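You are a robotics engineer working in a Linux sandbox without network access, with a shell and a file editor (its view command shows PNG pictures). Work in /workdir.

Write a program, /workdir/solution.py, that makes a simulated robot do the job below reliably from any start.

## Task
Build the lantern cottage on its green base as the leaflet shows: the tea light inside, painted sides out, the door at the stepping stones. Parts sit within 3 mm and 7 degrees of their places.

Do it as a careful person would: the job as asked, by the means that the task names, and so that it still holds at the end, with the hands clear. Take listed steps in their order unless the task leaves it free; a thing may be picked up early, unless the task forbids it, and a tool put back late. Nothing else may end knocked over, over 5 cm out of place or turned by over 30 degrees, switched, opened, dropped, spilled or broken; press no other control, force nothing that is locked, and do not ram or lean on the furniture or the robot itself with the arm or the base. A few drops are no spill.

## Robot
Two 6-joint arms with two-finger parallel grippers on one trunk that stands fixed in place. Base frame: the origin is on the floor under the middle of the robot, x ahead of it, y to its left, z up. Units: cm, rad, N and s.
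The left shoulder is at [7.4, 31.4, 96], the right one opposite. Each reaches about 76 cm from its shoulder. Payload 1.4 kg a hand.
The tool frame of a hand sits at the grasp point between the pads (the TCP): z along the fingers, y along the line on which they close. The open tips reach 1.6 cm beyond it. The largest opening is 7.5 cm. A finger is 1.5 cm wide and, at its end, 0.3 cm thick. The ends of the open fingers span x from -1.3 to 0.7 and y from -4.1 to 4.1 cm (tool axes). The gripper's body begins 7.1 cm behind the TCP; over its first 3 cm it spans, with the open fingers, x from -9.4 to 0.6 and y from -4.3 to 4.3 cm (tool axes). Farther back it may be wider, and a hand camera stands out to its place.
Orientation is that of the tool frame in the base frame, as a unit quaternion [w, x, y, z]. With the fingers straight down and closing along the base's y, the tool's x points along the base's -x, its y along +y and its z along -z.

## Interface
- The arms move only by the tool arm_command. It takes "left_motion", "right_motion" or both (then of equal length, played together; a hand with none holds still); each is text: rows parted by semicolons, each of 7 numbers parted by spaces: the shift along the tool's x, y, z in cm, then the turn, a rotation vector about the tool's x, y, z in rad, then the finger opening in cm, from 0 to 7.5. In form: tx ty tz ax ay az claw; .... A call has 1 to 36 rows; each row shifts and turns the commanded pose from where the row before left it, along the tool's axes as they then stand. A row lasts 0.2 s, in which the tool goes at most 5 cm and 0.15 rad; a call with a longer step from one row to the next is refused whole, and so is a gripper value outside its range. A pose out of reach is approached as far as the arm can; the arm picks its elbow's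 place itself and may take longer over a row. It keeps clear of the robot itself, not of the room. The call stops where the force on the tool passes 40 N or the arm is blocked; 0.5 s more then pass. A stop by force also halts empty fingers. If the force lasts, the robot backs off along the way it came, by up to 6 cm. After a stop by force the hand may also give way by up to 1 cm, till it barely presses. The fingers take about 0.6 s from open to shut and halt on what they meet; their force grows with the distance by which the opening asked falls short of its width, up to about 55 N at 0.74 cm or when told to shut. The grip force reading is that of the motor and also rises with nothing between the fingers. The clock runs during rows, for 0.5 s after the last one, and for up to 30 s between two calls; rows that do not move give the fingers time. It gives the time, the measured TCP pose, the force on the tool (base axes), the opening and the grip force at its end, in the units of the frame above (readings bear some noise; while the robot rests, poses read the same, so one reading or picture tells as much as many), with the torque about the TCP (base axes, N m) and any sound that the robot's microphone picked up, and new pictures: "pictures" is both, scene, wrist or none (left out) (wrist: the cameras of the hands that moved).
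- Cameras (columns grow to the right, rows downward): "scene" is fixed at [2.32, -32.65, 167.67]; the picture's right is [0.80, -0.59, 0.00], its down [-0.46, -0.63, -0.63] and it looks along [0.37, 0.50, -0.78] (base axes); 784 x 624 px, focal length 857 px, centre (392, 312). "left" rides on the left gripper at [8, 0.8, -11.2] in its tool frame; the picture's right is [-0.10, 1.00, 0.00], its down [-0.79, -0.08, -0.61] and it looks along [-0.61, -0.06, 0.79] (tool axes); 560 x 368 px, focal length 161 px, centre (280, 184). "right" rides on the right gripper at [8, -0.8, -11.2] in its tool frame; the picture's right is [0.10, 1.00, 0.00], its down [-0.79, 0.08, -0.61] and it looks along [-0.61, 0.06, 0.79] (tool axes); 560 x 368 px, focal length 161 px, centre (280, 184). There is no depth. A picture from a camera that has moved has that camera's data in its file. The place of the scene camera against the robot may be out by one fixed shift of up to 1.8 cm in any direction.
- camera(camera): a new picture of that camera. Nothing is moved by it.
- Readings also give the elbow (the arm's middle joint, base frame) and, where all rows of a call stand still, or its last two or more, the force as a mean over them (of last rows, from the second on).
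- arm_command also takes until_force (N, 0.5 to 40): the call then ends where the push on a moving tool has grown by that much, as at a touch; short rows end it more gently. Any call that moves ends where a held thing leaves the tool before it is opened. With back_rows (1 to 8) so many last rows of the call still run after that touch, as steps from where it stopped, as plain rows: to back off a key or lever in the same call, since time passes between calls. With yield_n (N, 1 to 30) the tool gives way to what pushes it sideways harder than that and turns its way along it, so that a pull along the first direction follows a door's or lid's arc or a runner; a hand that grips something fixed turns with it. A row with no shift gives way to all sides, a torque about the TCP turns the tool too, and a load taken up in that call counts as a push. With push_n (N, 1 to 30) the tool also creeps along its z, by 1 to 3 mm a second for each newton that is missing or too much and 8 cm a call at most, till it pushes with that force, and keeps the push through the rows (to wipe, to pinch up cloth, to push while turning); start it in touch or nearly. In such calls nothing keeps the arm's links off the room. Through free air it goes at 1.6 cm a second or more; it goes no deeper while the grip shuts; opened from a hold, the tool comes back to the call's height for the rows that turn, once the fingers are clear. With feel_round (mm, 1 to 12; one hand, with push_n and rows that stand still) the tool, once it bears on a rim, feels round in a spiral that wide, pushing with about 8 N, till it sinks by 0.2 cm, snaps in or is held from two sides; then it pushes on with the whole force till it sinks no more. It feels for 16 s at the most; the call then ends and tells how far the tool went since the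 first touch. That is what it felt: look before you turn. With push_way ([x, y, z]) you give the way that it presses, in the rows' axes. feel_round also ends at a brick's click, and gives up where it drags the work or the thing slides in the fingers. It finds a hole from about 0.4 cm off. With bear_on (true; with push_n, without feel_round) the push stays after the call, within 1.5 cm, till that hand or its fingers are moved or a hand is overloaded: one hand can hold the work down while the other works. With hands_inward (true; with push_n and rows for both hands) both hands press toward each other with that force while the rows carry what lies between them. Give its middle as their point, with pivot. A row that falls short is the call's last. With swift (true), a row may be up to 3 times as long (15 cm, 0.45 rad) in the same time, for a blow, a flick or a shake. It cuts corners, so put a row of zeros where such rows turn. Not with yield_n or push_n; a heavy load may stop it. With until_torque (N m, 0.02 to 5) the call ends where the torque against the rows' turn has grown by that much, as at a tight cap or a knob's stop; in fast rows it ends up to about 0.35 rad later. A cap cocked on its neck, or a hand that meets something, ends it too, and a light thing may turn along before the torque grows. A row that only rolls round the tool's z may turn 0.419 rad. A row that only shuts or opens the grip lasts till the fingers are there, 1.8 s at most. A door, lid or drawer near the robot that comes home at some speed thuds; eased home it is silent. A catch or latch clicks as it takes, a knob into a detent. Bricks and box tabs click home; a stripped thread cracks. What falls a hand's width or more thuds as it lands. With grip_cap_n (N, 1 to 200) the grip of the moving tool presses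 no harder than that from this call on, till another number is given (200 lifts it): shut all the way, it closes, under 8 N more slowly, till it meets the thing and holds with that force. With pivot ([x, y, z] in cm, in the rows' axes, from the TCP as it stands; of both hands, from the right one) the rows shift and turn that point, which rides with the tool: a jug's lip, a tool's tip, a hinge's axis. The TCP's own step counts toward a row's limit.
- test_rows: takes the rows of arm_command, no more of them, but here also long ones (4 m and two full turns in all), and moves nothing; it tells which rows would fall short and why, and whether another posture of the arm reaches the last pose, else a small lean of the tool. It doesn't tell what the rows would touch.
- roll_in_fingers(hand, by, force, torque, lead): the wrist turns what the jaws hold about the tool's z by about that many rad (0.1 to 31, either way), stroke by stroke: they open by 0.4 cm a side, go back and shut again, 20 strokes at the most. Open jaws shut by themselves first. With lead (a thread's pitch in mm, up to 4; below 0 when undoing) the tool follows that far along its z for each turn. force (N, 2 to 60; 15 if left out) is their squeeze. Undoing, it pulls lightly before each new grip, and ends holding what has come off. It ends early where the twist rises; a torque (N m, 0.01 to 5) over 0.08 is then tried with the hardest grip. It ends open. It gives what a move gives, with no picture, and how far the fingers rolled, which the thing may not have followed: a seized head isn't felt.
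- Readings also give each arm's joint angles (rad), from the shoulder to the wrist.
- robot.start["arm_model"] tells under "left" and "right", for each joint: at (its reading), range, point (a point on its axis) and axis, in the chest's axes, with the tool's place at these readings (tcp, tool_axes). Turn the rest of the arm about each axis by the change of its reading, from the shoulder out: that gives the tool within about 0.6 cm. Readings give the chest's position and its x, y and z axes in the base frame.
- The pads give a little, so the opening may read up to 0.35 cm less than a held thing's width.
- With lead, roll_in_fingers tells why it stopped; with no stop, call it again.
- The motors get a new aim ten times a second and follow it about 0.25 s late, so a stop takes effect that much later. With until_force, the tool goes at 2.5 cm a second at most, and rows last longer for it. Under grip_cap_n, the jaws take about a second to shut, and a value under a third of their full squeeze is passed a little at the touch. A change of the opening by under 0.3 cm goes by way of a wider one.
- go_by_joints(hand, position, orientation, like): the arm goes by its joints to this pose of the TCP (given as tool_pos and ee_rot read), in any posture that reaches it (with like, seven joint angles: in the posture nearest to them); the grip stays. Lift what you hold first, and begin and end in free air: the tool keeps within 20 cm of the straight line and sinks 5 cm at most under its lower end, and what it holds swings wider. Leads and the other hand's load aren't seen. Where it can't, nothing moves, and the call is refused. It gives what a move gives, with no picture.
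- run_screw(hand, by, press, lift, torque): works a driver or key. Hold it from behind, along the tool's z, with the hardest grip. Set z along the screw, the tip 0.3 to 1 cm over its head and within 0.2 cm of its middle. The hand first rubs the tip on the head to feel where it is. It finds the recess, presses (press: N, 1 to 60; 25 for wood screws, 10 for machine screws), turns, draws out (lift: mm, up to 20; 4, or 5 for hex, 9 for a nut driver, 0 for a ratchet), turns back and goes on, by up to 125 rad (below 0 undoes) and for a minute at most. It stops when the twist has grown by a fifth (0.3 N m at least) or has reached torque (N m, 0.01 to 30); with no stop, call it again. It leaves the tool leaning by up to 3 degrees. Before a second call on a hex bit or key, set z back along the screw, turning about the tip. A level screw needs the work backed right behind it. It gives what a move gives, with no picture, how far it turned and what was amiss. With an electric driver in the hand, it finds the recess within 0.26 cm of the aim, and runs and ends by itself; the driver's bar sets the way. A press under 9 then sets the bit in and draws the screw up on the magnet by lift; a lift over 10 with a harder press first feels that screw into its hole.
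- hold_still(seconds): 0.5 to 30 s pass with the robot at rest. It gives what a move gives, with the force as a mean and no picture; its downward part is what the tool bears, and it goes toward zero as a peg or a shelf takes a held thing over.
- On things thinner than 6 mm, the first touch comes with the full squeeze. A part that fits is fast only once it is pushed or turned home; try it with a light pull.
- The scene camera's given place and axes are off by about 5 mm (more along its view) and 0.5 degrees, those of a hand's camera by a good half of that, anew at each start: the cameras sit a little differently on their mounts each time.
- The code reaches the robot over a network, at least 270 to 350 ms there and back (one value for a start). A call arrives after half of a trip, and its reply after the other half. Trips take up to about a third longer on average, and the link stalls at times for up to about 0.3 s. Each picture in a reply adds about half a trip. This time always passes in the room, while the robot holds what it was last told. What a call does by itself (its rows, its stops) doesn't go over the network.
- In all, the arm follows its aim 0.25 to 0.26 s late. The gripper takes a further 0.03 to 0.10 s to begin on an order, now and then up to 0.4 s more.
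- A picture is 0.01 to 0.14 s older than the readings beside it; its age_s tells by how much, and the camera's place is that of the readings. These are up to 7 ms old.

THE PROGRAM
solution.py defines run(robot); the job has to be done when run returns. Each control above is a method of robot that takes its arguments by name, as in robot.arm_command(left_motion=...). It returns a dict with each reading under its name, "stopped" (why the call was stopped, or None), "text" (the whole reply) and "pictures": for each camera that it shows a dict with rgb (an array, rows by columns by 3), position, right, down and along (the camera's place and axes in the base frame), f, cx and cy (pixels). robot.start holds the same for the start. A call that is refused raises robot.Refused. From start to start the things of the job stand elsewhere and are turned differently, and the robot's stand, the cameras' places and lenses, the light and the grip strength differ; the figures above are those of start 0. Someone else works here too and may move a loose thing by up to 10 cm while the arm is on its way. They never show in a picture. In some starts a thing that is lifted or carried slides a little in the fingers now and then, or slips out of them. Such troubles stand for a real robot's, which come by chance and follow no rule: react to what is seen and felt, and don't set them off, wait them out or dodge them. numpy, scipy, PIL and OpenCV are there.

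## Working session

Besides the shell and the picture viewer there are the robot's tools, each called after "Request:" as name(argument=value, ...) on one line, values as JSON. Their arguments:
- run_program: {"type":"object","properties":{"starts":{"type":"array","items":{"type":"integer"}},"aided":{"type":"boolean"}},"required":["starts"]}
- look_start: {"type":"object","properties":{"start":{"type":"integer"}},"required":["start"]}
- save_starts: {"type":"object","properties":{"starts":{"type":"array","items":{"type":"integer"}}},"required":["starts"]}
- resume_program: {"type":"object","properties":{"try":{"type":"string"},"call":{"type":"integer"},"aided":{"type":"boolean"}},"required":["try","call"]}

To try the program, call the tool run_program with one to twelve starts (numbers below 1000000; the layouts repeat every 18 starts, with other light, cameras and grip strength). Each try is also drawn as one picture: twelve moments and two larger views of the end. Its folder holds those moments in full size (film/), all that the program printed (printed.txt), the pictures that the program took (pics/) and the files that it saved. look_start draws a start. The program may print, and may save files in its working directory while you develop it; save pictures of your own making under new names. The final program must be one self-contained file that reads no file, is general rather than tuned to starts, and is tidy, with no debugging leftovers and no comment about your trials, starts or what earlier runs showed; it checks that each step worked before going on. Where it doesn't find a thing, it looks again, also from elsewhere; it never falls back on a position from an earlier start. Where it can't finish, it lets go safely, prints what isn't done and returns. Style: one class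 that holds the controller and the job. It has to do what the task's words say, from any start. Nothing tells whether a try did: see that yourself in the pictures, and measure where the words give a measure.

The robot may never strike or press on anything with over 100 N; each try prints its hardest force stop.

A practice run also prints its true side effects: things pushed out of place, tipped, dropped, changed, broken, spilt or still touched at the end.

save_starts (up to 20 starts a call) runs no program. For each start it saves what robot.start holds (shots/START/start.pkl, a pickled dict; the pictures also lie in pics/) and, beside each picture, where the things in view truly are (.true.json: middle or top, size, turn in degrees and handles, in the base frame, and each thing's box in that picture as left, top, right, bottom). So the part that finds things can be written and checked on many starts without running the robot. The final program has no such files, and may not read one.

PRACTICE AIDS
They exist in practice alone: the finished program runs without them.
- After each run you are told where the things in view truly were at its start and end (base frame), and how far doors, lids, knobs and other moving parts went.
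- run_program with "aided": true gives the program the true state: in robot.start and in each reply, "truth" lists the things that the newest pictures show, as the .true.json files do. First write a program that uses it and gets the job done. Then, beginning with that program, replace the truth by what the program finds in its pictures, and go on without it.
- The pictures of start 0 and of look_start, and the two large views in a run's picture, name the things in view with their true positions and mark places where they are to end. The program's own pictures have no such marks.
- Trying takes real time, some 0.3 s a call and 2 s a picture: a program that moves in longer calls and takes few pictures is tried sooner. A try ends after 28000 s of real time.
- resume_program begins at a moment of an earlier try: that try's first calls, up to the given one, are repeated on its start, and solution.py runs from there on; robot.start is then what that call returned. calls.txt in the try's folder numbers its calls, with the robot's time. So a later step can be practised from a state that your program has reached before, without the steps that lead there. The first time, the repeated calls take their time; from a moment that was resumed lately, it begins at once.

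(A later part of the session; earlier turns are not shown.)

```bash
cd /workdir; cat src/x_dev.py; cat src/e5.py; cat build.sh; cat tmp/p3.py; cat tmp/snap.py
```

```text
# ================================================================ development harness
import pickle, time, os, traceback, copy, sys
np.set_printoptions(precision=2, suppress=True, linewidth=220)
UNITS = np.array([1, 1, 1, 1 / DEG, 1 / DEG, 1 / DEG])


def true_things(tr):
    W = {}
    for t in tr:
        n = t['name'].replace('cottage ', '').replace('electric ', '').replace('slotted ', '')
        if n not in MODELS: continue
        T = shift(*t['centre'][:2], t['foot_top_z'][0]) @ turn('z', t['yaw'] * DEG)
        if n == 'base': T = T @ shift(-1.99, 1.19)
        W.setdefault(n, []).append(T)
    return W


class Tap:
    def __init__(s, robot):
        s.r = robot; s.start = robot.start; s.Refused = robot.Refused; s.log = [('start', {}, robot.start)]; s.truth = robot.start.get('truth')
    def __getattr__(s, name):
        def call(**kw):
            r = getattr(s.r, name)(**kw); s.log.append((name, kw, r))
            if r.get('truth'): s.truth = r['truth']
            if r.get('stopped'): print('   STOPPED', r['stopped'])
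            for line in r['text'].split('\n'):
                if 'sound' in line or 'heard' in line or 'thud' in line or 'reach' in line or 'leant' in line: print('   TEXT', line)
            return r
        return call


def draw(view, k=2):
    a = cv2.resize(view.image.astype(np.uint8), None, fx=k, fy=k, interpolation=cv2.INTER_CUBIC)
    m = edge_marks(view, [b.name for b in view.bodies[2:]], 2.5)
    if m is None: return a[:, :, ::-1]
    edge_errors(view, match_edges(view, m, 2.5), {}, .6)
    for u, h in zip(m.pixel, m.hit / m.weight):
        cv2.circle(a, tuple(np.round(((u + .5) * k - .5) * 16).astype(int).tolist()), 12, (0, 255, 255) if h > .5 else (255, 0, 0), -1, cv2.LINE_AA, 4)
    return a[:, :, ::-1]


def six(v): return '[' + ' '.join('%.2f' % x for x in v * UNITS) + ']'


def truth_of(tr, item):
    key = item.name.split()[-1] if 'wall' in item.name or 'stand' in item.name else item.name
    c = [t for t in tr or [] if key in t['name'] and 'foot_top_z' in t]
    return min(c, key=lambda t: size(np.array(t['centre']) - where(item)[:3, 3])) if c else None


def mid(item):
    P = carry(where(item), item.shape.points); return (P.min(0) + P.max(0)) / 2


class Dev(CottageBuilder):
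    n = 0; current = None; save = True; stats = {}; snaps = []; repeats = 1
    def examine(s, views, wanted=None, crowded=False):
        memo = {id(x): x for x in [*MODELS.values(), *KINDS.values(), *WALL_KINDS, s.reply] + [v.image for v in views]}
        if len(views) == 1:
            v = views[0]; st = {k: getattr(s, k) for k in ('things', 'tools', 'cameras', 'grips', 'errors', 'table', 'mounts', 'opening', 'margin', 'future')}
            s.snaps.append((s.n + 1, len(s.robot.log) - 1, copy.deepcopy((st, altered(v, image=None), wanted, crowded), memo)))
        t = time.process_time(); seen = super().examine(views, wanted, crowded)
        for v in views:
            s.n += 1
            if s.save: cv2.imwrite('look%03d.jpg' % s.n, draw(v))
        h = v.tool.name; ld = s.load(h); extra = ''
        if ld:
            extra = ' grip ' + six(between(np.eye(4), ld.parent.pose))
            T, B = truth_of(s.robot.truth, ld), truth_of(s.robot.truth, s.things['base'])
            if T and B:
                e = mid(ld) - T['centre'] - (carry(where(s.things['base']), np.array([[1.99, -1.19, 0]]))[0] - (*B['centre'][:2], 74))
                P = carry(where(ld), ld.shape.points)[:, 2]
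                extra += ' err [%.2f %.2f %.2f %.2f]' % (*e @ v.tool.pose[:3, :3], np.ptp(P) - np.ptp(T['foot_top_z']))
            if s.current and s.current[0] is ld:
                w = s.current[1].way; R = inverse((where(w.carrier) if w.carrier else np.eye(4)) @ w.seat) @ where(ld); c = (carry(R, w.corner) - w.corner)[0]
                c[:2] *= np.where(w.sides, w.sides, 1)
                extra += ' rel ' + six(np.r_[c, between(np.eye(4), R)[3:]])
        if h in s.aims: extra += ' lag ' + six(offset(v.tool.reading, s.aims[h]))
        print('  look', s.n, 'c%d' % (len(s.robot.log) - 1), 't%d' % s.reply['time_s'], 'surp', six(offset(v.tool.prior, v.tool.pose)) + extra,
              ', '.join('%s %d %.2f' % (k, x.length, x.share) for k, x in seen.items() if x.length > 10 and (x.share < .65 or (ld and k == ld.name) or len(views) > 1)),
              'LOST' * any(i.lost for i in s.things.values()), *[i.name for i in s.things.values() if i.lost], '%.1fs' % (time.process_time() - t))
        return seen
    def check_grip(s, part, views):
        g = part.parent; old = g.prior; fresh = g.cov[0, 0] > IN_FINGERS[0, 0] * 2; super().check_grip(part, views); d = between(old, g.prior)
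        if size(d) > 1e-6: print('   fresh' if fresh else '   SLID', six(d))
        if size(d) > 1e-6 and not fresh: s.stat(part, '~')
    def stat(s, part, what): s.stats.setdefault(''.join(w[0] for w in part.name.split()).upper(), []).append(what)
    def find(s, item, views, *a, **k):
        old = where(item); best = super().find(item, views, *a, **k)
        print('   find', item.name, a, k, 'none' if not best else 'merit %d at %s moved %s' % (best.merit, where(item)[:3, 3], six(offset(old, where(item)))))
        return best
    def follow(s, item, views):
        was = item.placed; ok = super().follow(item, views)
        if was != item.placed: print('   PLACED', item.name, item.placed, 'lost' * item.lost, six(between(item.kind.ways[0].seat, item.pose))); s.stat(item, '+' if item.placed else 'UNSEATED')
        return ok
    def plan(s, part):
        t = time.process_time(); p = super().plan(part)
        print(' plan', part.name, p.hand, '%.1f' % p.cost, 'way', p.way.index, 'give', between(np.eye(4), p.give)[3:] / DEG, 'grasp', p.grasp[:3, 3], p.grasp[:3, 2], '%.1fs' % (time.process_time() - t))
        return p
    def tr(s, part):
        t = truth_of(s.robot.truth, part)
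        if t: print('   TRUTH', (t['centre'], t.get('yaw'), t.get('tilt'), t.get('foot_top_z')))
    def pick(s, part, plan):
        print('PICK', part.name, plan.hand, 'c%d' % (len(s.robot.log) - 1)); s.current = None
        super().pick(part, plan); print('   width', s.reply[plan.hand + '_gripper_width'])
    def place(s, part, plan):
        print('PLACE', part.name, plan.hand, 'way', plan.way.index, 'c%d' % (len(s.robot.log) - 1)); s.current = part, plan
        super().place(part, plan)
        print('RESULT', part.name, 'held' if s.load(plan.hand) else ('seated' if part.placed else 'table' if not plan.way.carrier else 'NOT SEATED')); s.tr(part)
        if not plan.way.carrier: s.stat(part, 'T')
    def lead_in(s, hand, part, way):
        s.n0 = s.n; ok = super().lead_in(hand, part, way); print('   caught', ok, 'looks', s.n - s.n0)
        if not ok: s.stat(part, 'x')
        return ok
    def seat_of(s, part):
        ok = super().seat_of(part)
        if sys._getframe(1).f_code.co_name != 'settle': return ok
        print('   sunk', bool(ok)); s.tr(part); s.stat(part, 'ok' if ok else 'high'); part.oks = getattr(part, 'oks', 0) + bool(ok)
        if ok: part.failures = 0
        return ok if part.oks >= s.repeats else None
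    def aim(s, hand, *a, **k):
        ok = super().aim(hand, *a, **k)
        if not ok: print('   AIM FAILED'); s.stats.setdefault('!', []).append('aim')
        return ok
    def check_peg(s, roof, views):
        old = roof.pose; super().check_peg(roof, views)
        if old is not roof.pose: print('   FLIPPED'); s.stat(roof, 'FLIP')
    def back_off(s):
        s.stats.setdefault('!', []).append(LAST[0][9:]); super().back_off()


def dev_run(robot):
    global LOG
    LOG = open('dev.txt', 'w'); tap = Tap(robot); t = time.time(); b = Dev(tap)
    try:
        b.build()
    except Exception:
        print(traceback.format_exc()); say(traceback.format_exc()[-300:])
    finally:
        say(LAST[0], ' | '.join(k + ' ' + ' '.join(v) for k, v in b.stats.items())[:500], 'wall %d cpu %d' % (time.time() - t, time.process_time()))
        pickle.dump(tap.log, open('log.pkl', 'wb')); pickle.dump((b.snaps, MODELS), open('snaps.pkl', 'wb'))


LOG = None; LAST = ['']; say = print
def print(*a):
    LAST[0] = ' '.join(map(str, a))
    if LOG: say(*a, file=LOG, flush=True)
    else: say(*a)

run = dev_run
#!/bin/bash
cd /workdir; cat src/a_core.py src/b_vision.py src/c_job.py ${1:+src/x_dev.py src/$1.py} > solution.py
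# offline: plans and routes for all layouts from truth, with a kinematic fake robot
import sys
for f in ('a_core','b_vision','c_job','x_dev'): exec(compile(open(f'/workdir/src/{f}.py').read(),f'/workdir/src/{f}.py','exec'))
sys.path.insert(0,'/workdir/dev'); import util
TABLES={}
def world(s):
    tr=util.truth(s)+util.truth(s+18)+util.truth(s+36); return {k:v[0] for k,v in true_things([t for t in tr if 'yaw' in t and 'foot_top_z' in t]).items()}
JOINT_FRICTION*=0
class Sim(CottageBuilder):
    rows=0
    def play(s,hand,commands):
        commands=np.array(commands); s.rows+=len(commands)
        sl=solve(hand,commands)[1].min()
        if sl<.3: print('      slack %.1f'%sl,sys._getframe(1).f_code.co_name,sys._getframe(2).f_code.co_name)
        s.command[hand]=commands[-1]; s.reply=dict(s.reply); w=s.opening[hand]
        s.reply[hand+'_gripper_width']=w if w else s.want
        s.note(hand,commands[-1])
    def look(s,hand,wanted=None,crowded=False): pass
    def standoff(s,hand,pose,opening):
        p=super().standoff(hand,pose,opening); r=s.room(hand,paced([p,pose],.5,.1),opening)
        if r[0]<1.8 or r.min()<.5: print('   SO %.1f %.1f'%(r[0],r.min()))
        return p
    def lead_in(s,hand,part,way):
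        s.press(hand,s.tool_poses(part,way,np.r_[way.catch,way.righting])); return True
    def pick(s,part,plan): s.want=part.kind.width; print('  ',part.name,plan.hand,'%.1f'%plan.cost,'way',plan.way.index); super().pick(part,plan)
    def survey(s):
        W=s.W
        for n,it in s.things.items():
            it.lost=False; it.known=True
            if it.parent: continue
            if 'stand' in n: T=W[n[:-8]]@shift(0,-3.5,-.7)
            else: T=W[n]
            expect(it,T,ON_TABLE)
        s.table=s.tab
        for h in SIDE: s.command[h]=PARK[h]; s.note(h,PARK[h])
TAB={0:(31,-28,92,69),1:(31,-41,90,53),2:(26,-33,86,63),3:(31,-48,91,48),4:(31,-38,90,57),5:(26,-27,86,65),6:(31,-38,91,59),7:(25,-42,82,54),8:(26,-32,86,64),9:(31,-43,92,54),10:(26,-43,86,53),11:(21,-28,80,66),12:(26,-33,86,63),13:(26,-33,86,63),14:(31,-36,92,61),15:(27,-48,85,46),16:(26,-37,87,59),17:(26,-37,87,59)}
if __name__=='__main__':
  for k in map(int,sys.argv[1:]):
    class R: start=pickle.load(open(f'/workdir/shots/{k}/start.pkl','rb'))
    b=Sim(R); b.W=world(k); x0,y0,x1,y1=TAB[k]; b.tab=np.array([(x0,y0),(x1,y0),(x1,y1),(x0,y1)],float)
    if 'leaflet' not in b.W: b.W['leaflet']=shift(76,b.W['base'][1,3],74)@turn('z',-np.pi/2)
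    b.__class__=Sim; print('layout',k); t=time.time(); b.build(); print('  left','','rows',b.rows,'%ds'%(time.time()-t))
"""load(RUN, LOOK=-1) -> builder with the state before that look"""
import sys,pickle,types,numpy as np
S=types.ModuleType('solution'); sys.modules['solution']=S
exec(compile(''.join(open(f'/workdir/src/{f}.py').read() for f in ('a_core','b_vision','c_job')),'sol','exec'),S.__dict__)
globals().update({k:v for k,v in vars(S).items() if not k.startswith('__')})
np.set_printoptions(precision=2,suppress=True,linewidth=200)
def kind_of(n): return 'stand' if 'stand' in n else 'wall' if 'wall' in n else n
def load(run,look=-1):
    log=pickle.load(open(f'/workdir/runs/{run}/log.pkl','rb')); snaps,_=pickle.load(open(f'/workdir/runs/{run}/snaps.pkl','rb'))
    class R: start=log[0][2]
    b=CottageBuilder(R); sn=snaps[-1] if look<0 else next(s for s in snaps if s[0]==look)
    vars(b).update(sn[2][0])
    for n,it in b.things.items():
        it.shape=MODELS[kind_of(n)]
        if 'wall' in n: it.kind=WALL_KINDS[int(it.kind.ways[0].seat[0,3]>0)]
        else: it.kind=KINDS[kind_of(n)]
    b.log=log; b.snaps=snaps
    return b
```

```bash
cd /workdir; cat src/a_core.py
```

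```text
"""Builds the lantern cottage with two soft arms.

Every thing of the kit has a small solid model. The models are fitted to the edges in the
cameras' pictures, which tells both where the things are and how far each hand truly lies from
its reading. A part is led to its seat with one corner first, pressed against the sides that guide
it, righted, and looked at again before the next one is fetched.

Units are cm and rad; a pose is a 4 x 4 matrix, and most functions also take stacks of them.
"""
from itertools import permutations, product
from types import SimpleNamespace as Record

import cv2
import numpy as np
from scipy.linalg import block_diag
from scipy.sparse.csgraph import dijkstra
from scipy.spatial.transform import Rotation

DEG = np.pi / 180
TABLE = 74.0  # the height of its top
SIDE = {"left": 1, "right": -1}
OTHER = {"left": "right", "right": "left"}
OPEN = 7.5
UP = np.array([0.0, 0.0, 1.0])


# ---------------------------------------------------------------- poses

def shift(x=0.0, y=0.0, z=0.0):
    place = np.stack(np.broadcast_arrays(x, y, z), -1)
    pose = np.tile(np.eye(4), place.shape[:-1] + (1, 1))
    pose[..., :3, 3] = place
    return pose


def turn(axis, angle):
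    i, j = {"x": (1, 2), "y": (2, 0), "z": (0, 1)}[axis]
    pose = np.tile(np.eye(4), np.shape(angle) + (1, 1))
    pose[..., i, i] = pose[..., j, j] = np.cos(angle)
    pose[..., j, i] = np.sin(angle)
    pose[..., i, j] = -np.sin(angle)
    return pose


def inverse(pose):
    back = pose.copy()
    back[..., :3, :3] = np.swapaxes(pose[..., :3, :3], -1, -2)
    back[..., :3, 3:] = -back[..., :3, :3] @ pose[..., :3, 3:]
    return back


def carry(pose, points):
    """Points given in a pose's axes, in the axes that the pose is given in."""
    return points @ np.swapaxes(pose[..., :3, :3], -1, -2) + pose[..., None, :3, 3]


def step(six):
    """The pose of a shift followed by a rotation vector."""
    pose = shift(six[..., 0], six[..., 1], six[..., 2])
    pose[..., :3, :3] = Rotation.from_rotvec(six[..., 3:]).as_matrix()
    return pose


def between(first, second):
    """The step from one pose to another, in the first one's axes."""
    pose = inverse(first) @ second
    return np.concatenate([pose[..., :3, 3], Rotation.from_matrix(pose[..., :3, :3]).as_rotvec()], -1)


def nudge(pose, six):
    """The pose shifted and turned on the spot, in the base's axes."""
    moved = step(six) @ pose
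    moved[..., :3, 3] = pose[..., :3, 3] + six[..., :3]
    return moved


def offset(first, second):
    """The nudge that takes one pose to another."""
    spin = Rotation.from_matrix(second[..., :3, :3] @ np.swapaxes(first[..., :3, :3], -1, -2))
    return np.concatenate([second[..., :3, 3] - first[..., :3, 3], spin.as_rotvec()], -1)


def about(point, pose):
    """The pose's turn made about a point in place of the origin."""
    return shift(*point) @ pose @ inverse(shift(*point))


def spread(*six):
    """A covariance from three deviations in cm and three in degrees."""
    return np.diag(np.square(np.r_[six[:3], np.multiply(six[3:], DEG)]))


def size(vectors):
    return np.linalg.norm(vectors, axis=-1)


# ---------------------------------------------------------------- the arm

DOWN = np.diag([-1.0, 1.0, -1.0, 1.0])
UPPER_ARM, FOREARM, ELBOW_KINK = 26.4, np.hypot(24.5, 6.0), np.arctan2(6.0, 24.5)
JOINT_LOW = np.array([-1.6, -1.2, 0.24, -1.536, -1.536, -2.059])
JOINT_HIGH = np.array([1.6, 1.9, 2.7, 1.536, 1.536, 2.059])
JOINT_FRICTION = np.array([0.17, 0.35, 0.3, 0.3, 0.25, 0.22]) * DEG  # how far a joint trails its command


def pointing(x, y, z, yaw=0.0, tilt=0.0):
    """A tool pose with the fingers down, tilted away from the hand's camera."""
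    return shift(x, y, z) @ turn("z", yaw) @ turn("y", -tilt) @ DOWN


def links(hand, joints):
    """The frames of the elbow, the wrist's two bends and the tool."""
    q = np.moveaxis(joints, -1, 0)
    elbow = shift(6, 30 * SIDE[hand], 96) @ turn("z", q[0]) @ shift(2) @ turn("y", q[1]) @ shift(z=UPPER_ARM)
    pitch = elbow @ turn("y", q[2] - np.pi / 2) @ shift(24.5, 0, 6) @ turn("y", q[3] - np.pi / 2)
    swing = pitch @ shift(z=-7.4) @ turn("x", q[4])
    return elbow, pitch, swing, swing @ turn("z", q[5]) @ shift(-4.4, 0, -16.63) @ DOWN


def solve(hand, pose):
    """The joints for a tool pose, and about how many cm it lies inside the arm's limits."""
    x, y, z, place = (pose[..., :3, i] for i in range(4))
    wrist = place - 4.4 * x - 16.63 * z - (6, 30 * SIDE[hand], 96)
    heading = np.arctan2(wrist[..., 1], wrist[..., 0])
    c, s = np.cos(heading), np.sin(heading)
    swing = np.arcsin(np.clip(c * z[..., 1] - s * z[..., 0], -1, 1))
    pitch = np.arctan2(-z[..., 2], c * z[..., 0] + s * z[..., 1])
    out = size(wrist[..., :2]) - 2 - 7.4 * np.cos(pitch)
    up = wrist[..., 2] + 7.4 * np.sin(pitch)
    span = np.hypot(out, up)
    bend = np.arccos(np.clip((span**2 - UPPER_ARM**2 - FOREARM**2) / (2 * UPPER_ARM * FOREARM), -1, 1))
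    lift = np.arctan2(out, up) - np.arctan2(FOREARM * np.sin(bend), UPPER_ARM + FOREARM * np.cos(bend))
    ahead = np.stack([c * np.sin(pitch), s * np.sin(pitch), np.cos(pitch)], -1)
    roll = np.arctan2(-(ahead * y).sum(-1), -(ahead * x).sum(-1))
    elbow = bend + ELBOW_KINK
    joints = np.stack([heading, lift, elbow, pitch - lift - elbow + np.pi / 2, swing, roll], -1)
    free = np.minimum(joints - JOINT_LOW, JOINT_HIGH - joints).min(-1)
    return joints, np.minimum(UPPER_ARM + FOREARM - span, 25 * free)


def read_pose(reply, hand):
    w, *xyz = reply[hand + "_ee_rot"]
    pose = shift(*reply[hand + "_tool_pos"])
    pose[:3, :3] = Rotation.from_quat([*xyz, w]).as_matrix()
    return pose


def camera_pose(picture):
    u, _, v = np.linalg.svd(np.c_[picture["right"], picture["down"], picture["along"]])
    pose = shift(*picture["position"])
    pose[:3, :3] = u @ v
    return pose


# ---------------------------------------------------------------- solid models

COLOURS = {
    "table": (100, 88, 128), "green": (92, 138, 94), "groove": (45, 75, 48), "bush": (42, 100, 70),
    "white": (185, 183, 182), "roof": (140, 68, 62), "ridge": (110, 55, 52), "pink": (160, 95, 118),
    "yellow": (150, 118, 45), "blue": (75, 105, 140), "wood": (125, 90, 55), "slot": (45, 32, 22),
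    "grey": (120, 120, 140), "hole": (35, 33, 42), "flame": (190, 125, 45), "door": (115, 38, 30),
    "sill": (75, 42, 28), "dark": (38, 38, 40), "paper": (160, 155, 150), "any": (110, 110, 110),
}
PAINT = {name: i for i, name in enumerate(COLOURS)}
HULL_WAYS = np.array([way for way in product((-1.0, 0.0, 1.0), repeat=3) if 0 < np.abs(way).sum() < 3])
HULL_WAYS /= size(HULL_WAYS)[:, None]


def loft(rings, paint, caps=None, cuts=(), drawn=True):
    """A convex solid through rings of points, less the solids in cuts."""
    rings = np.array(rings, float)
    count, n = rings.shape[:2]
    points = rings.reshape(-1, 3)
    middle = points.mean(0)
    faces = [[i * n + j, i * n + (j + 1) % n, (i + 1) * n + (j + 1) % n, (i + 1) * n + j]
             for i in range(count - 1) for j in range(n)]
    paints = [paint] * len(faces) + list(caps or (paint, paint))
    faces += [list(range(n)), list(range((count - 1) * n, count * n))]
    normals, meeting = [], {}
    for index, face in enumerate(faces):
        corners = points[face]
        normal = np.cross(corners, np.roll(corners, -1, 0)).sum(0)
        normals.append(normal / size(normal) * np.sign(normal @ (corners.mean(0) - middle)))
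        for ends in zip(face, face[1:] + face[:1]):
            meeting.setdefault(tuple(sorted(ends)), []).append(index)
    normals = np.array(normals)
    return Record(points=points, normals=normals, cuts=list(cuts), drawn=drawn,
                  levels=np.array([(points[face] @ normal).max() for face, normal in zip(faces, normals)]),
                  paints=np.array([PAINT[name] for name in paints]),
                  edges=points[np.array(list(meeting))], flanks=normals[np.array(list(meeting.values()))],
                  middle=middle, radius=size(points - middle).max())


def upright(outline, low, high, paint, **more):
    """A prism on an outline in x and y."""
    return loft([[(x, y, z) for x, y in outline] for z in (low, high)], paint, **more)


def facing(outline, front, back, paint, **more):
    """A prism on an outline in x and z."""
    return loft([[(x, y, z) for x, z in outline] for y in (front, back)], paint, **more)


def box(width, height, x=0.0, y=0.0):
    return [(x + i * width / 2, y + j * height / 2) for i, j in ((-1, -1), (1, -1), (1, 1), (-1, 1))]


def ring(radius, x=0.0, y=0.0, n=24):
    return [(x + radius * np.cos(a), y + radius * np.sin(a)) for a in np.arange(n) * 2 * np.pi / n]


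def rounded(width, height, radius, x=0.0, y=0.0, n=5):
    return [(cx + radius * np.cos(a), cy + radius * np.sin(a))
            for k, (cx, cy) in enumerate(box(width - 2 * radius, height - 2 * radius, x, y))
            for a in (k + 2 + np.linspace(0, 1, n)) * np.pi / 2]


def egg(radius, half_height, x, y, z, paint, n):
    return loft([[(u, v, z - half_height * np.cos(a)) for u, v in ring(radius * np.sin(a), x, y, n)]
                 for a in np.linspace(0.25, np.pi - 0.25, 7)], paint)


def model(*solids):
    """A thing's shape: its solids, their edges, and the hulls and points by which gaps are measured."""
    drawn = [part for solid in solids if solid.drawn for part in [solid] + solid.cuts]
    flanks = np.concatenate([part.flanks for part in drawn])
    points = np.concatenate([solid.points for solid in solids])
    middle = (points.min(0) + points.max(0)) / 2
    rims = np.concatenate([solid.edges for solid in solids if solid.radius > 1.7] + [solids[0].edges])
    outline = (rims[:, :1] + np.linspace(0, 1, 9)[:, None] * (rims[:, 1:] - rims[:, :1])).reshape(-1, 3)
    outline = np.concatenate([points, outline])
    return Record(solids=solids, edges=np.concatenate([part.edges for part in drawn]), flanks=flanks,
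                  smooth=(flanks[:, 0] * flanks[:, 1]).sum(1) > 0.8, points=points,
                  middle=middle, radius=size(points - middle).max(),
                  hulls=np.array([(solid.points @ HULL_WAYS.T).max(0) for solid in solids]),
                  outline=outline[np.unique(np.round(outline / 1.1), axis=0, return_index=True)[1]])


# The base's origin is under the middle of the house, with the stepping stones toward its -y.
LAWN, FLOOR = 1.95, 1.17  # the heights of its top and of the bottom of its grooves
GABLE_OUTLINE = [(-4.4, 0), (4.4, 0), (4.4, 6.17), (0, 10.57), (-4.4, 6.17)]


def panel(outline, paint, windows, marks):
    """A wall or gable; its origin is the middle of its foot, with the painted side toward its -y."""
    cuts = [facing(window, -0.59, 0.59, "white") for window in windows]
    return model(facing(outline, -0.59, 0.59, "white", caps=(paint, "white"), cuts=cuts),
                 *[facing(mark, -0.61, -0.57, colour, drawn=colour == "door") for mark, colour in marks])


MODELS = {
    "base": model(
        upright(rounded(17.6, 15.6, 1.97, 1.99, -1.19), 0, LAWN, "green",
                cuts=[upright(box(8.91, 10.12), FLOOR, LAWN, "groove")]),
        upright(box(6.28, 7.46), FLOOR - 0.01, LAWN, "groove", caps=("groove", "green"),
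                cuts=[upright(ring(1.99), FLOOR, LAWN, "groove")]),
        egg(1.47, 1.47, 8.2, -5.99, 2.85, "bush", 16),
        *[upright(rounded(2.12, 0.98, 0.45, x, y, 3), LAWN, LAWN + 0.06, "white")
          for x, y in ((0.02, -5.88), (0.32, -7.09), (-0.18, -8.3))]),
    "wall": panel(box(7.5, 6.08, 0, 3.04), "pink", [box(1.58, 2.02, x, 3.75) for x in (-1.7, 1.7)],
                  [(box(2.2, 0.3, x, 2.49), "sill") for x in (-1.7, 1.7)]),
    "window gable": panel(GABLE_OUTLINE, "blue", [box(2.4, 2.4, 0, 3.96)], [(box(3, 0.3, 0, 2.51), "sill")]),
    "door gable": panel(GABLE_OUTLINE, "yellow", [ring(0.78, 0, 6.95, 12)],
                        [(box(2.1, 0.3, 0, 5.9), "sill"),
                         ([(-1.19, 0.9), (1.19, 0.9)] + ring(1.19, 0, 3.54, 12)[:7], "door")]),
    "stand": model(upright(rounded(11, 11, 0.49, n=4), 0, 1.52, "wood",
                           cuts=[upright(box(9.2, 1.45, 0, y), 0.7, 1.52, "slot") for y in (-3.5, 3.5)])),
    "roof": model(
        *[facing([(s * 5.4, 0.63), (s * 5.4, 1.52), (s * 0.67, 6.22), (0, 6.22), (0, 6)], -5.8, 5.8, "roof")
          for s in (-1, 1)],
        upright(box(1.34, 11.6), 6.22, 7.79, "ridge"),
        upright(box(1.17, 1.17, 0, 3.59), 7.79, 8.89, "white"),
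        *[facing([(s * 5.37, 0), (s * 5.37, 0.62), (0, 6), (0, 5.34)], end * 5.17, end * 5.8, "white")
          for s in (-1, 1) for end in (-1, 1)]),
    "chimney": model(upright(box(2.33, 2.33), 0, 2.78, "grey", cuts=[upright(box(1.32, 1.32), 0, 2.78, "hole")])),
    "tea light": model(upright(ring(1.9), 0, 1.97, "white"), egg(0.4, 0.85, 0, 0, 2.64, "flame", 10)),
    "leaflet": model(loft([[(x, y, z) for y, z in ((-9.69, 0.43), (-9.44, 0.33), (5.6, 26.36), (5.35, 26.46))]
                           for x in (-21, 21)], "paper")),
}

# A finger's cross-sections: height along the tool, back edge, inner face, outer face.
FINGER = np.array([(1.45, -0.55, 0.0, 0.3), (-0.55, -2.3, 0.04, 0.58),
                   (-2.5, -4.05, 0.16, 1.29), (-5.0, -7.0, 0.33, 2.35)])


def hand_model(opening):
    """The gripper in its tool frame; only the fingers are matched in pictures."""
    solids = [upright(box(10.1, 8.6, -4.35), -9.4, -5.9, "dark", drawn=False),
              upright(ring(3, -4.4, 0, 8), -20, -9.4, "dark", drawn=False)]
    for s in (-1, 1):
        rings = [[(x, s * (opening / 2 + y), z) for x, y in ((0.6, inner), (0.6, outer), (back, outer), (back, inner))]
                 for z, back, inner, outer in FINGER]
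        solids += [loft(rings[k:k + 2], "dark") for k in range(3)]
        solids.append(upright(box(10.1, 2.1, -4.35, s * (opening / 2 + 1.45)), -6.8, -4.9, "dark", drawn=False))
    return model(*solids)


def hand_balls(opening):
    """Balls (x, y, z, radius) that fill the gripper and its camera."""
    balls = [(x, y, -7.6, 1.9) for x in (-7.8, -5.6, -3.3, -1.1) for y in (-2.7, -0.9, 0.9, 2.7)]
    balls += [(-4.4, 0, z, 3.5) for z in (-11, -14, -17)] + [(9, 0, -12, 2.6), (5, 0, -13, 1.6), (1.5, 0, -13, 1.6)]
    for z in (1.3, 0.6, -0.3, -1.3, -2.4, -3.6, -5.0):
        back, inner, outer = (np.interp(-z, -FINGER[:, 0], FINGER[:, k]) for k in (1, 2, 3))
        radius = (outer - inner) / 2
        for x in np.linspace(back + radius, 0.6 - radius, 2 + int(-back / 1.4)):
            balls += [(x, s * (opening / 2 + inner + radius), z, radius) for s in (-1, 1)]
    balls += [(x, s * (opening / 2 + 1.45), -5.9, 1.2) for x in np.linspace(-8.3, -0.4, 5) for s in (-1, 1)]
    return np.array(balls)


def arm_balls(hand, joints):
    """The middles and radii of balls on the wrist, its motor and the forearm."""
    elbow, pitch, _, _ = links(hand, joints)
    wrist = carry(pitch, np.array([(0, 0, 0), (0, 0, -7.4), (5.8, 0, -6.8)]))
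    forearm = wrist[..., :1, :] + np.linspace(0.25, 1, 4)[:, None] * (elbow - pitch)[..., None, :3, 3]
    return np.concatenate([wrist, forearm], -2), np.r_[4.2, 4.2, 3.9, [4.5] * 4]


def distance(shape, pose, points, reach):
    """How far points are from a model at least; only those within reach are told exactly."""
    local = (points - pose[:3, 3]) @ pose[:3, :3]
    gap = size(local - shape.middle) - shape.radius
    near = gap < reach
    if shape is MODELS["leaflet"]:
        sheet = shape.solids[0]
        gap[near] = (local[near] @ sheet.normals.T - sheet.levels).max(-1)
    else:
        gap[near] = ((local[near] @ HULL_WAYS.T)[:, None] - shape.hulls).max(-1).min(-1)
    return gap
```

```bash
cd /workdir; cat src/b_vision.py
```

```text
# ---------------------------------------------------------------- frames and views

def frame(name, pose, parent=None, shape=None, **more):
    """Something with an uncertain pose, which may ride on a parent and may have a solid model."""
    return Record(name=name, pose=pose, prior=pose, cov=None, parent=parent, shape=shape, lost=False, **more)


def expect(item, pose, cov):
    """Sets where a frame is thought to be, and how surely, in its parent's axes."""
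    axes = np.kron(np.eye(2), pose[:3, :3])
    item.pose = item.prior = pose
    item.cov = axes.T @ cov @ axes


def lineage(item):
    """A frame and all that it rides on."""
    return [item] + (lineage(item.parent) if item.parent else [])


def where(item):
    """A frame's pose in the robot's base frame."""
    return where(item.parent) @ item.pose if item.parent else item.pose


def rides_on(item, carrier):
    return any(link is carrier for link in lineage(item))


def missing(item):
    return any(link.lost for link in lineage(item))


def view_of(picture, camera, **more):
    return Record(camera=camera, image=picture["rgb"].astype(np.float32), likeness=None, focal=picture["f"],
                  centre=np.array([picture["cx"], picture["cy"]]) - 0.5,
                  limits=np.array(picture["rgb"].shape[1::-1]), **more)


def altered(record, **changes):
    """A copy of a record with some changes."""
    return Record(**{**vars(record), **changes})


def project(view, points):
    return points[..., :2] / np.maximum(points[..., 2:], 1e-3) * view.focal + view.centre


def shows(view, item):
    """Whether the middle of a thing lies within the picture."""
    pixel = project(view, carry(inverse(where(view.camera)) @ where(item), item.shape.middle[None]))
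    return ((0 < pixel) & (pixel < view.limits)).all()


def rays(view, pixels):
    ways = np.c_[(pixels - view.centre) / view.focal, np.ones(len(pixels))]
    return ways / size(ways)[:, None]


def sample(image, pixels):
    """The image's colours at places between its pixels."""
    grid = pixels.astype(np.float32).reshape(len(pixels), -1, 2)
    found = cv2.remap(image, grid[..., 0], grid[..., 1], cv2.INTER_LINEAR, borderMode=cv2.BORDER_REPLICATE)
    return found.reshape(pixels.shape[:-1] + image.shape[2:])


def toward(origin, ways, middle, radius):
    """Which rays pass through a ball."""
    gap = middle - origin
    outside = gap @ gap - radius**2
    return np.nonzero(ways @ gap > np.sqrt(outside))[0] if outside > 0 else np.arange(len(ways))


def passage(solid, origin, ways, grow=0.0):
    """Where rays enter and leave a convex solid, and by which faces."""
    slope = ways @ solid.normals.T
    slope[np.abs(slope) < 1e-9] = 1e-9
    depth = (solid.levels + grow - solid.normals @ origin) / slope
    enter, leave = np.where(slope < 0, depth, -1e9), np.where(slope > 0, depth, 1e9)
    return enter.max(1), leave.min(1), enter.argmax(1), leave.argmin(1)


def on_table(view, pixels):
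    """Where the rays through these pixels meet the table's plane."""
    camera = where(view.camera)
    ways = rays(view, pixels) @ camera[:3, :3].T
    return camera[:2, 3] + ways[:, :2] * (TABLE - camera[2, 3]) / np.minimum(ways[:, 2:], -0.01)


def inside(outline, points):
    """How far points lie inside a convex outline that runs anticlockwise."""
    run = np.roll(outline, -1, 0) - outline
    normals = run[:, ::-1] * (-1, 1) / size(run)[:, None]
    return (points @ normals.T - (outline * normals).sum(1)).min(-1)


def cast(view, pixels):
    """What the models show at these pixels: depth, normal, paint and the body's number."""
    camera = where(view.camera)
    ways = rays(view, pixels)
    fall = -ways @ camera[2, :3]
    depth = np.where(fall > 0.05, (camera[2, 3] - TABLE) / np.maximum(fall, 0.05), 1e4)
    normal = np.tile([0.0, 0.0, 1.0], (len(ways), 1))
    paint = np.where(inside(view.table, on_table(view, pixels)) > 0, PAINT["table"], PAINT["any"])
    owner = np.full(len(ways), -1)
    for number, body in enumerate(view.bodies):
        pose = where(body)
        local = inverse(pose) @ camera
        origin, local_ways = local[:3, 3], ways @ local[:3, :3].T
        near = toward(origin, local_ways, body.shape.middle, body.shape.radius)
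        for solid in body.shape.solids if len(near) else ():
            hit = near[toward(origin, local_ways[near], solid.middle, solid.radius)]
            if not len(hit):
                continue
            enter, leave, face, _ = passage(solid, origin, local_ways[hit])
            normals, paints = solid.normals[face], solid.paints[face]
            for cut in solid.cuts:
                start, end, _, inner = passage(cut, origin, local_ways[hit], 1e-3)
                hollow = (start <= enter) & (enter < end)
                enter = np.where(hollow, end, enter)
                normals[hollow], paints[hollow] = -cut.normals[inner[hollow]], cut.paints[inner[hollow]]
            first = (0 < enter) & (enter < leave) & (enter < depth[hit])
            hit = hit[first]
            depth[hit], paint[hit], owner[hit] = enter[first], paints[first], number
            normal[hit] = normals[first] @ pose[:3, :3].T
    return depth, normal, paint, owner


def keep(marks, which):
    return Record(**{name: values[which] for name, values in vars(marks).items()})


def edge_marks(view, names, gap):
    """Points on the visible edges of the named bodies, with the paints on their two sides."""
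    to_camera = inverse(where(view.camera))
    rows = []
    for number, body in enumerate(view.bodies):
        if body.name not in names:
            continue
        shape, pose = body.shape, to_camera @ where(body)
        front = np.einsum("ekj,ej->ek", shape.flanks, inverse(pose)[:3, 3] - shape.edges[:, 0]) > 0
        ends = carry(pose, shape.edges)
        run = np.diff(project(view, ends), axis=1)[:, 0]
        length = size(run)
        shown = (~shape.smooth | (front[:, 0] != front[:, 1])) & (ends[..., 2].min(1) > 1) & (length > 0.7)
        count = np.where(shown, np.clip(np.round(length / gap), 1, 60), 0).astype(int)
        edge = np.repeat(np.arange(len(count)), count)
        part = (np.arange(len(edge)) - np.repeat(np.cumsum(count) - count, count) + 0.5) / count[edge]
        point = shape.edges[edge, 0] + part[:, None] * (shape.edges[edge, 1] - shape.edges[edge, 0])
        seen = carry(pose, point)
        rows.append({"body": np.full(len(edge), number), "edge": edge + 1000 * number, "point": point,
                     "pixel": project(view, seen), "depth": size(seen),
                     "across": run[edge, ::-1] * (-1, 1) / length[edge, None],
                     "weight": np.minimum(length[edge] / count[edge] / gap, 1)})
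    if not rows:
        return None
    marks = Record(**{name: np.concatenate([row[name] for row in rows]) for name in rows[0]})
    marks = keep(marks, ((marks.pixel > 3) & (marks.pixel < view.limits - 4)).all(1))
    marks = keep(marks, cast(view, marks.pixel)[0] > marks.depth - 0.04)
    beside = marks.pixel[:, None] + np.array([-2, -0.5, 0.5, 2])[:, None] * marks.across[:, None]
    depth, normal, paint, owner = (found.reshape((-1, 4) + found.shape[1:])
                                   for found in cast(view, beside.reshape(-1, 2)))
    change = (paint[:, 1:] != paint[:, :-1]) | ((normal[:, 1:] * normal[:, :-1]).sum(-1) < 0.8)
    own = (owner == marks.body[:, None]) & (np.abs(depth / marks.depth[:, None] - 1) < 0.005 + 6 / view.focal)
    robot = np.array([body.name.startswith(tuple(SIDE)) for body in view.bodies] + [False])
    marks.paint = paint
    marks.weight *= np.where(change[:, 0] | change[:, 2], 0.25, 1)
    marks.sure = np.where((paint == PAINT["any"]).any(1), 0.25, 1)
    marks = keep(marks, change[:, 1] & own[:, 1:3].any(1) & (robot[marks.body] | ~robot[owner].any(1)))
    return marks if len(marks.body) else None


def tone(colour):
    """Log colour as red and blue against green, and brightness."""
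    level = np.log(np.maximum(colour, 0) + 8.0)
    return np.stack([level[..., 0] - level[..., 1], level[..., 2] - level[..., 1], level.mean(-1)], -1)


TONES = tone(np.array(list(COLOURS.values()), float))


def mismatch(found, paint):
    """How unlike a paint a tone is; gloss may wash its colour out."""
    hue, wanted = found[..., :2], TONES[paint][..., :2]
    strength = np.clip((hue * wanted).sum(-1) / ((wanted**2).sum(-1) + 1e-4), 0.55, 1.35)
    miss = ((hue - strength[..., None] * wanted)**2).sum(-1) / 0.11**2
    miss = miss + ((found[..., 2] - TONES[paint][..., 2]) / 0.6)**2
    return np.where(paint == PAINT["any"], 3.0, miss)


def match_edges(view, marks, reach):
    """Gives each mark its three likeliest edges in the picture, within reach pixels."""
    places = np.arange(-reach - 2, reach + 2.01, 0.5)
    line = marks.pixel[:, None] + places[:, None] * marks.across[:, None]
    along = marks.across[:, None, ::-1] * (1, -1)
    colour = sum(sample(view.image, line + side * along) for side in (-0.9, 0, 0.9)) / 3
    slope = size(2 * (colour[:, 5:-3] - colour[:, 3:-5]) + colour[:, 6:-2] - colour[:, 2:-6]) / 4
    before, after = tone((colour[:, :-8] + colour[:, 1:-7]) / 2), tone((colour[:, 8:] + colour[:, 7:-1]) / 2)
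    paint = marks.paint[:, :, None]
    quality = slope**2 / (slope**2 + 25)
    for found, near, far in ((before, 1, 0), (after, 2, 3)):
        quality *= 0.1 + np.exp(-np.minimum(mismatch(found, paint[:, near]), mismatch(found, paint[:, far])) / 4)
    jump, wanted = after - before, TONES[paint[:, 2]] - TONES[paint[:, 1]]
    contrast = (jump**2 * (0.6, 0.6, 3)).sum(-1)
    expected = (wanted**2 * (1, 1, 0.15)).sum(-1) + 0.02
    agreement = np.clip(2.5 * (jump * wanted * (1, 1, 0.15)).sum(-1) / expected, 0.02, 1)
    quality *= contrast / (contrast + 0.06) * (agreement + (1 - agreement) * 0.02 / expected)
    quality[:, [0, -1]] = 0
    quality[:, 1:-1] *= (slope[:, 1:-1] > slope[:, :-2]) & (slope[:, 1:-1] >= slope[:, 2:])
    best = np.clip(np.argsort(-quality, 1)[:, :3], 1, slope.shape[1] - 2)
    left, top, right = (np.take_along_axis(slope, best + k, 1) for k in (-1, 0, 1))
    vertex = (left - right) / np.minimum(4 * (left - 2 * top + right), -1e-6)
    marks.found = places[4 + best] + np.clip(vertex, -0.25, 0.25)
    marks.quality = np.take_along_axis(quality, best, 1)
    return marks


def edge_errors(view, marks, columns, blur):
    """The marks' distances from their edges, their weights, and how the frames would change them."""
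    camera = where(view.camera)
    poses = np.array([where(body) for body in view.bodies])[marks.body]
    points = carry(poses, marks.point[:, None])[:, 0]
    seen = carry(inverse(camera), points)
    gaps = ((project(view, seen) - marks.pixel) * marks.across).sum(1)[:, None] - marks.found
    belief = marks.quality * np.exp(-0.5 * (gaps / blur)**2)
    total = belief.sum(1)
    marks.hit = marks.weight * total / (total + 0.04)
    pull = np.c_[marks.across, -(marks.across * seen[:, :2]).sum(1) / seen[:, 2]] * view.focal / seen[:, 2:]
    pull = pull @ camera[:3, :3].T
    slopes = np.zeros((len(points), 6 * len(columns)))
    movers = [(item, marks.body == number, 1)
              for number in np.unique(marks.body) for item in lineage(view.bodies[number])]
    for item, rows, sign in movers + [(item, slice(None), -1) for item in lineage(view.camera)]:
        if id(item) in columns:
            pose = where(item)
            local = pull[rows] @ pose[:3, :3]
            slopes[rows, columns[id(item)]] += sign * np.c_[local, np.cross(carry(inverse(pose), points[rows]), local)]
    return (belief * gaps).sum(1) / (total + 1e-12), marks.hit, slopes


def evidence(view, marks, rows, weights):
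    """The weighted products of the marks' rows, allowing for each edge to be a little off as a whole."""
    firsts = np.flatnonzero(np.diff(marks.edge, prepend=-1))
    weighted = rows * weights[:, None]
    shared = np.add.reduceat(weighted, firsts)
    doubt = 0.3**2 + (0.02 * view.focal / marks.depth[firsts])**2
    return weighted.T @ rows - shared.T / (np.add.reduceat(weights, firsts) + 1 / doubt) @ shared


# Stages of a fit: how far to search for edges, and the blurs with which they are weighed, in pixels.
FINE = ((4, (2, 1.2, 0.8)), (2.5, (0.7, 0.6)))
NEAR = ((10, (5, 3.5, 2.5)),) + FINE
WIDE = ((25, (15, 10, 7, 5)), (18, (7, 5))) + NEAR


def fit(views, free, bodies, stages):
    """Moves the free frames so that the bodies' edges lie on those in the pictures.

    Returns for each body's name the length of edge in view, the share of it that was found, and
    the votes of its edges, in which short and long ones count nearly alike.
    """
    names = [body.name for body in bodies]
    columns = {id(item): slice(6 * i, 6 * i + 6) for i, item in enumerate(free)}
    priors = np.array([item.prior for item in free])
    stiffness = block_diag(*[np.linalg.inv(item.cov) for item in free])
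    for reach, blurs in stages:
        marked = [(view, edge_marks(view, names, 2.5 if reach < 5 else 4)) for view in views]
        marked = [(view, match_edges(view, marks, reach)) for view, marks in marked if marks]
        for blur in np.repeat(blurs, 2):
            normal = stiffness.copy()
            pull = stiffness @ between(priors, np.array([item.pose for item in free])).ravel()
            for view, marks in marked:
                errors, weights, slopes = edge_errors(view, marks, columns, blur)
                terms = evidence(view, marks, np.c_[slopes, errors], weights / max(blur, 0.9)**2)
                normal += terms[:-1, :-1]
                pull += terms[:-1, -1]
            for item, change in zip(free, step(-np.linalg.solve(normal, pull).reshape(-1, 6))):
                item.pose = item.pose @ change
    sums = {name: np.zeros(3) for name in names}
    for view, marks in marked:
        firsts = np.flatnonzero(np.diff(marks.edge, prepend=-1))
        length, hit = (np.add.reduceat(values * marks.sure, firsts) for values in (marks.weight, marks.hit))
        for number, *values in zip(marks.body[firsts], length, hit, (hit - 0.4 * length) / (length + 3)):
            sums[view.bodies[number].name] += values
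    return {name: Record(length=length, share=hit / (length + 1e-9), votes=votes)
            for name, (length, hit, votes) in sums.items()}


# ---------------------------------------------------------------- searching by colour

def lattice(xs, ys):
    return np.stack(np.meshgrid(xs, ys), -1).reshape(-1, 2)


def likeness(view):
    """How well each pixel suits each paint; one on the table must also be like those around it."""
    if view.likeness is None:
        tones = tone(cv2.GaussianBlur(view.image, (0, 0), 0.6))
        view.likeness = np.dstack([np.exp(-mismatch(tones, paint) / 4) for paint in PAINT.values()]).astype(np.float32)
        table = view.likeness[..., PAINT["table"]]
        around = cv2.GaussianBlur(np.dstack([tones, np.ones_like(table)]) * (table[..., None]**3 + 1e-6), (0, 0), 12)
        table *= np.exp(-(((tones - around[..., :3] / around[..., 3:]) / (0.09, 0.13, 0.4))**2).sum(-1))
    return view.likeness


def colour_gain(view, part, former):
    """By how many pixels the picture's colours suit a held part better than with its grip at a former pose."""
    grip, to_camera = part.parent, inverse(where(view.camera))
    poses = np.array([former, grip.pose])
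    corners = project(view, carry(to_camera @ where(grip.parent) @ poses @ part.pose, part.shape.points))
    low, high = np.clip([corners.min((0, 1)), corners.max((0, 1))], 0, view.limits - 1).astype(int)
    pixels, paints = lattice(*(range(a, b + 1, 2) for a, b in zip(low, high))), []
    for pose in poses:
        grip.pose = pose
        paints.append(cast(view, pixels)[2])
    before, after = likeness(view)[pixels[:, 1], pixels[:, 0], paints]
    return 4 * (after - before)[(np.array(paints) != PAINT["any"]).all(0)].sum()


def table_top(view):
    """Points of the table's plane where the picture has the table's colour."""
    mask = (likeness(view)[..., PAINT["table"]] > 0.5) & (tone(view.image)[..., :2] > (0.02, 0.13)).all(-1)
    mask = cv2.erode(mask.astype(np.uint8), np.ones((5, 5)))
    _, labels, stats, _ = cv2.connectedComponentsWithStats(mask)
    pixels = np.argwhere((mask > 0) & (stats[labels, cv2.CC_STAT_AREA] > 800))[::5, ::-1]
    points = on_table(view, pixels)
    return points[size(points - where(view.camera)[:2, 3]) < 75]


def scorer(view, members):
    """A function that tells how much better the picture is explained with painted points at given places.

    It also takes points around those, which the other bodies should explain.
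    """
    rest = altered(view, bodies=[body for body in view.bodies if not any(body is member for member in members)])
    width, height = view.limits
    grid = lattice(np.arange(0.5, width, 2), np.arange(0.5, height, 2))
    depth, _, paint, _ = cast(rest, grid)
    depth[inside(view.table, on_table(view, grid)) < 0] = -np.inf
    depth, paint = (found.reshape(height // 2, -1).repeat(2, 0).repeat(2, 1) for found in (depth, paint))
    likes = likeness(view)
    plain = np.maximum(np.take_along_axis(likes, paint[..., None], -1), likes[..., [PAINT["table"]]])
    gains = np.concatenate([likes - plain, plain - 1], -1)
    to_camera = inverse(where(view.camera))

    def gain(points, paints):
        seen = carry(to_camera, points)
        pixels = project(view, seen) + 0.5
        within = np.clip(pixels, 0, view.limits - 1)
        u, v = np.moveaxis(within.astype(int), -1, 0)
        return gains[v, u, paints] * ((pixels == within).all(-1) & (size(seen) < depth[v, u] + 1))

    def score(moves, points, paints, around):
        unexplained = -gain(moves[:, None] + around, -1).sum(-1) / max(len(around), 1)
        return gain(moves[:, None] + points, paints).sum(-1) * (1 - unexplained)
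    return score


def silhouette(view, members, middle, radius):
    """Points on the members as the camera sees them, their paints, and points just around them."""
    pose = shift(*where(view.camera)[:3, 3])
    reach = size(middle - pose[:3, 3])
    pose[:3, :3] = Rotation.align_vectors(middle - pose[:3, 3], (0, 0, 1))[0].as_matrix()
    lens = altered(view, camera=frame("lens", pose), bodies=members, focal=14 * reach / radius, centre=15.5)
    pixels = lattice(range(32), range(32))
    depth, _, paint, owner = cast(lens, pixels)
    own = owner >= 0
    near = cv2.dilate(own.astype(np.uint8).reshape(32, 32), np.ones((5, 5))).ravel() > 0
    points = carry(pose, rays(lens, pixels) * np.where(own, depth, np.minimum(depth, reach))[:, None])
    return points[own], paint[own], points[(near | ~own.any()) & ~own]


def search(views, item, attitudes, places):
    """The likeliest poses of a thing with its riders, among rows of attitudes and places on the table."""
    members = [body for body in views[0].bodies if rides_on(body, item)]
    scores = [scorer(view, members) for view in views]
    item.pose = np.eye(4)
    cloud = np.concatenate([carry(where(member), member.shape.outline) for member in members])
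    middle = (cloud.min(0) + cloud.max(0)) / 2
    radius = size(cloud - middle).max()
    attitudes = attitudes.copy()
    attitudes[..., :2, 3] -= carry(attitudes, middle[None])[..., 0, :2]
    spots, promise = np.pad(places, ((0, 0), (0, 1))), np.zeros(len(places))
    around = np.array([(x, y, TABLE) for x, y in ring(1.2 * radius + 1)])
    for member, score in product(members, scores):
        shape = member.shape
        core = carry(attitudes.reshape(-1, 4, 4) @ where(member), 0.75 * shape.outline + 0.25 * shape.middle)
        core = np.random.default_rng(0).choice(core.reshape(-1, 3), 32)
        promise += np.maximum(score(spots, core, shape.solids[0].paints[-2], around),
                              0.6 * score(spots, core, PAINT["white"], around))
    moves = np.pad(lattice(range(-4, 5), range(-4, 5)), ((0, 0), (0, 1))) * max(radius / 11, 0.3)
    large, found = radius > 4, []
    for _ in range(3 if large else 12):
        spot = spots[promise.argmax()]
        promise[size(spots - spot) < 0.5 * radius + 1.5] = -np.inf
        for row in attitudes:
            totals = []
            for attitude in row:
                item.pose = shift(*spot) @ attitude
                centre = carry(item.pose, middle[None])[0]
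                totals.append(sum(score(moves, *silhouette(view, members, centre, radius))
                                  for view, score in zip(views, scores)))
            best = np.max(totals, 1)
            neighbours = np.maximum(np.roll(best, 1), np.roll(best, -1))
            peaks = [i for i in np.argsort(-best) if not large or best[i] >= neighbours[i]]
            found += [(best[i], shift(*(spot + moves[totals[i].argmax()])) @ row[i]) for i in peaks[:3]]
    return [pose for _, pose in sorted(found, key=lambda entry: -entry[0])[:5 if large else 9]]
```

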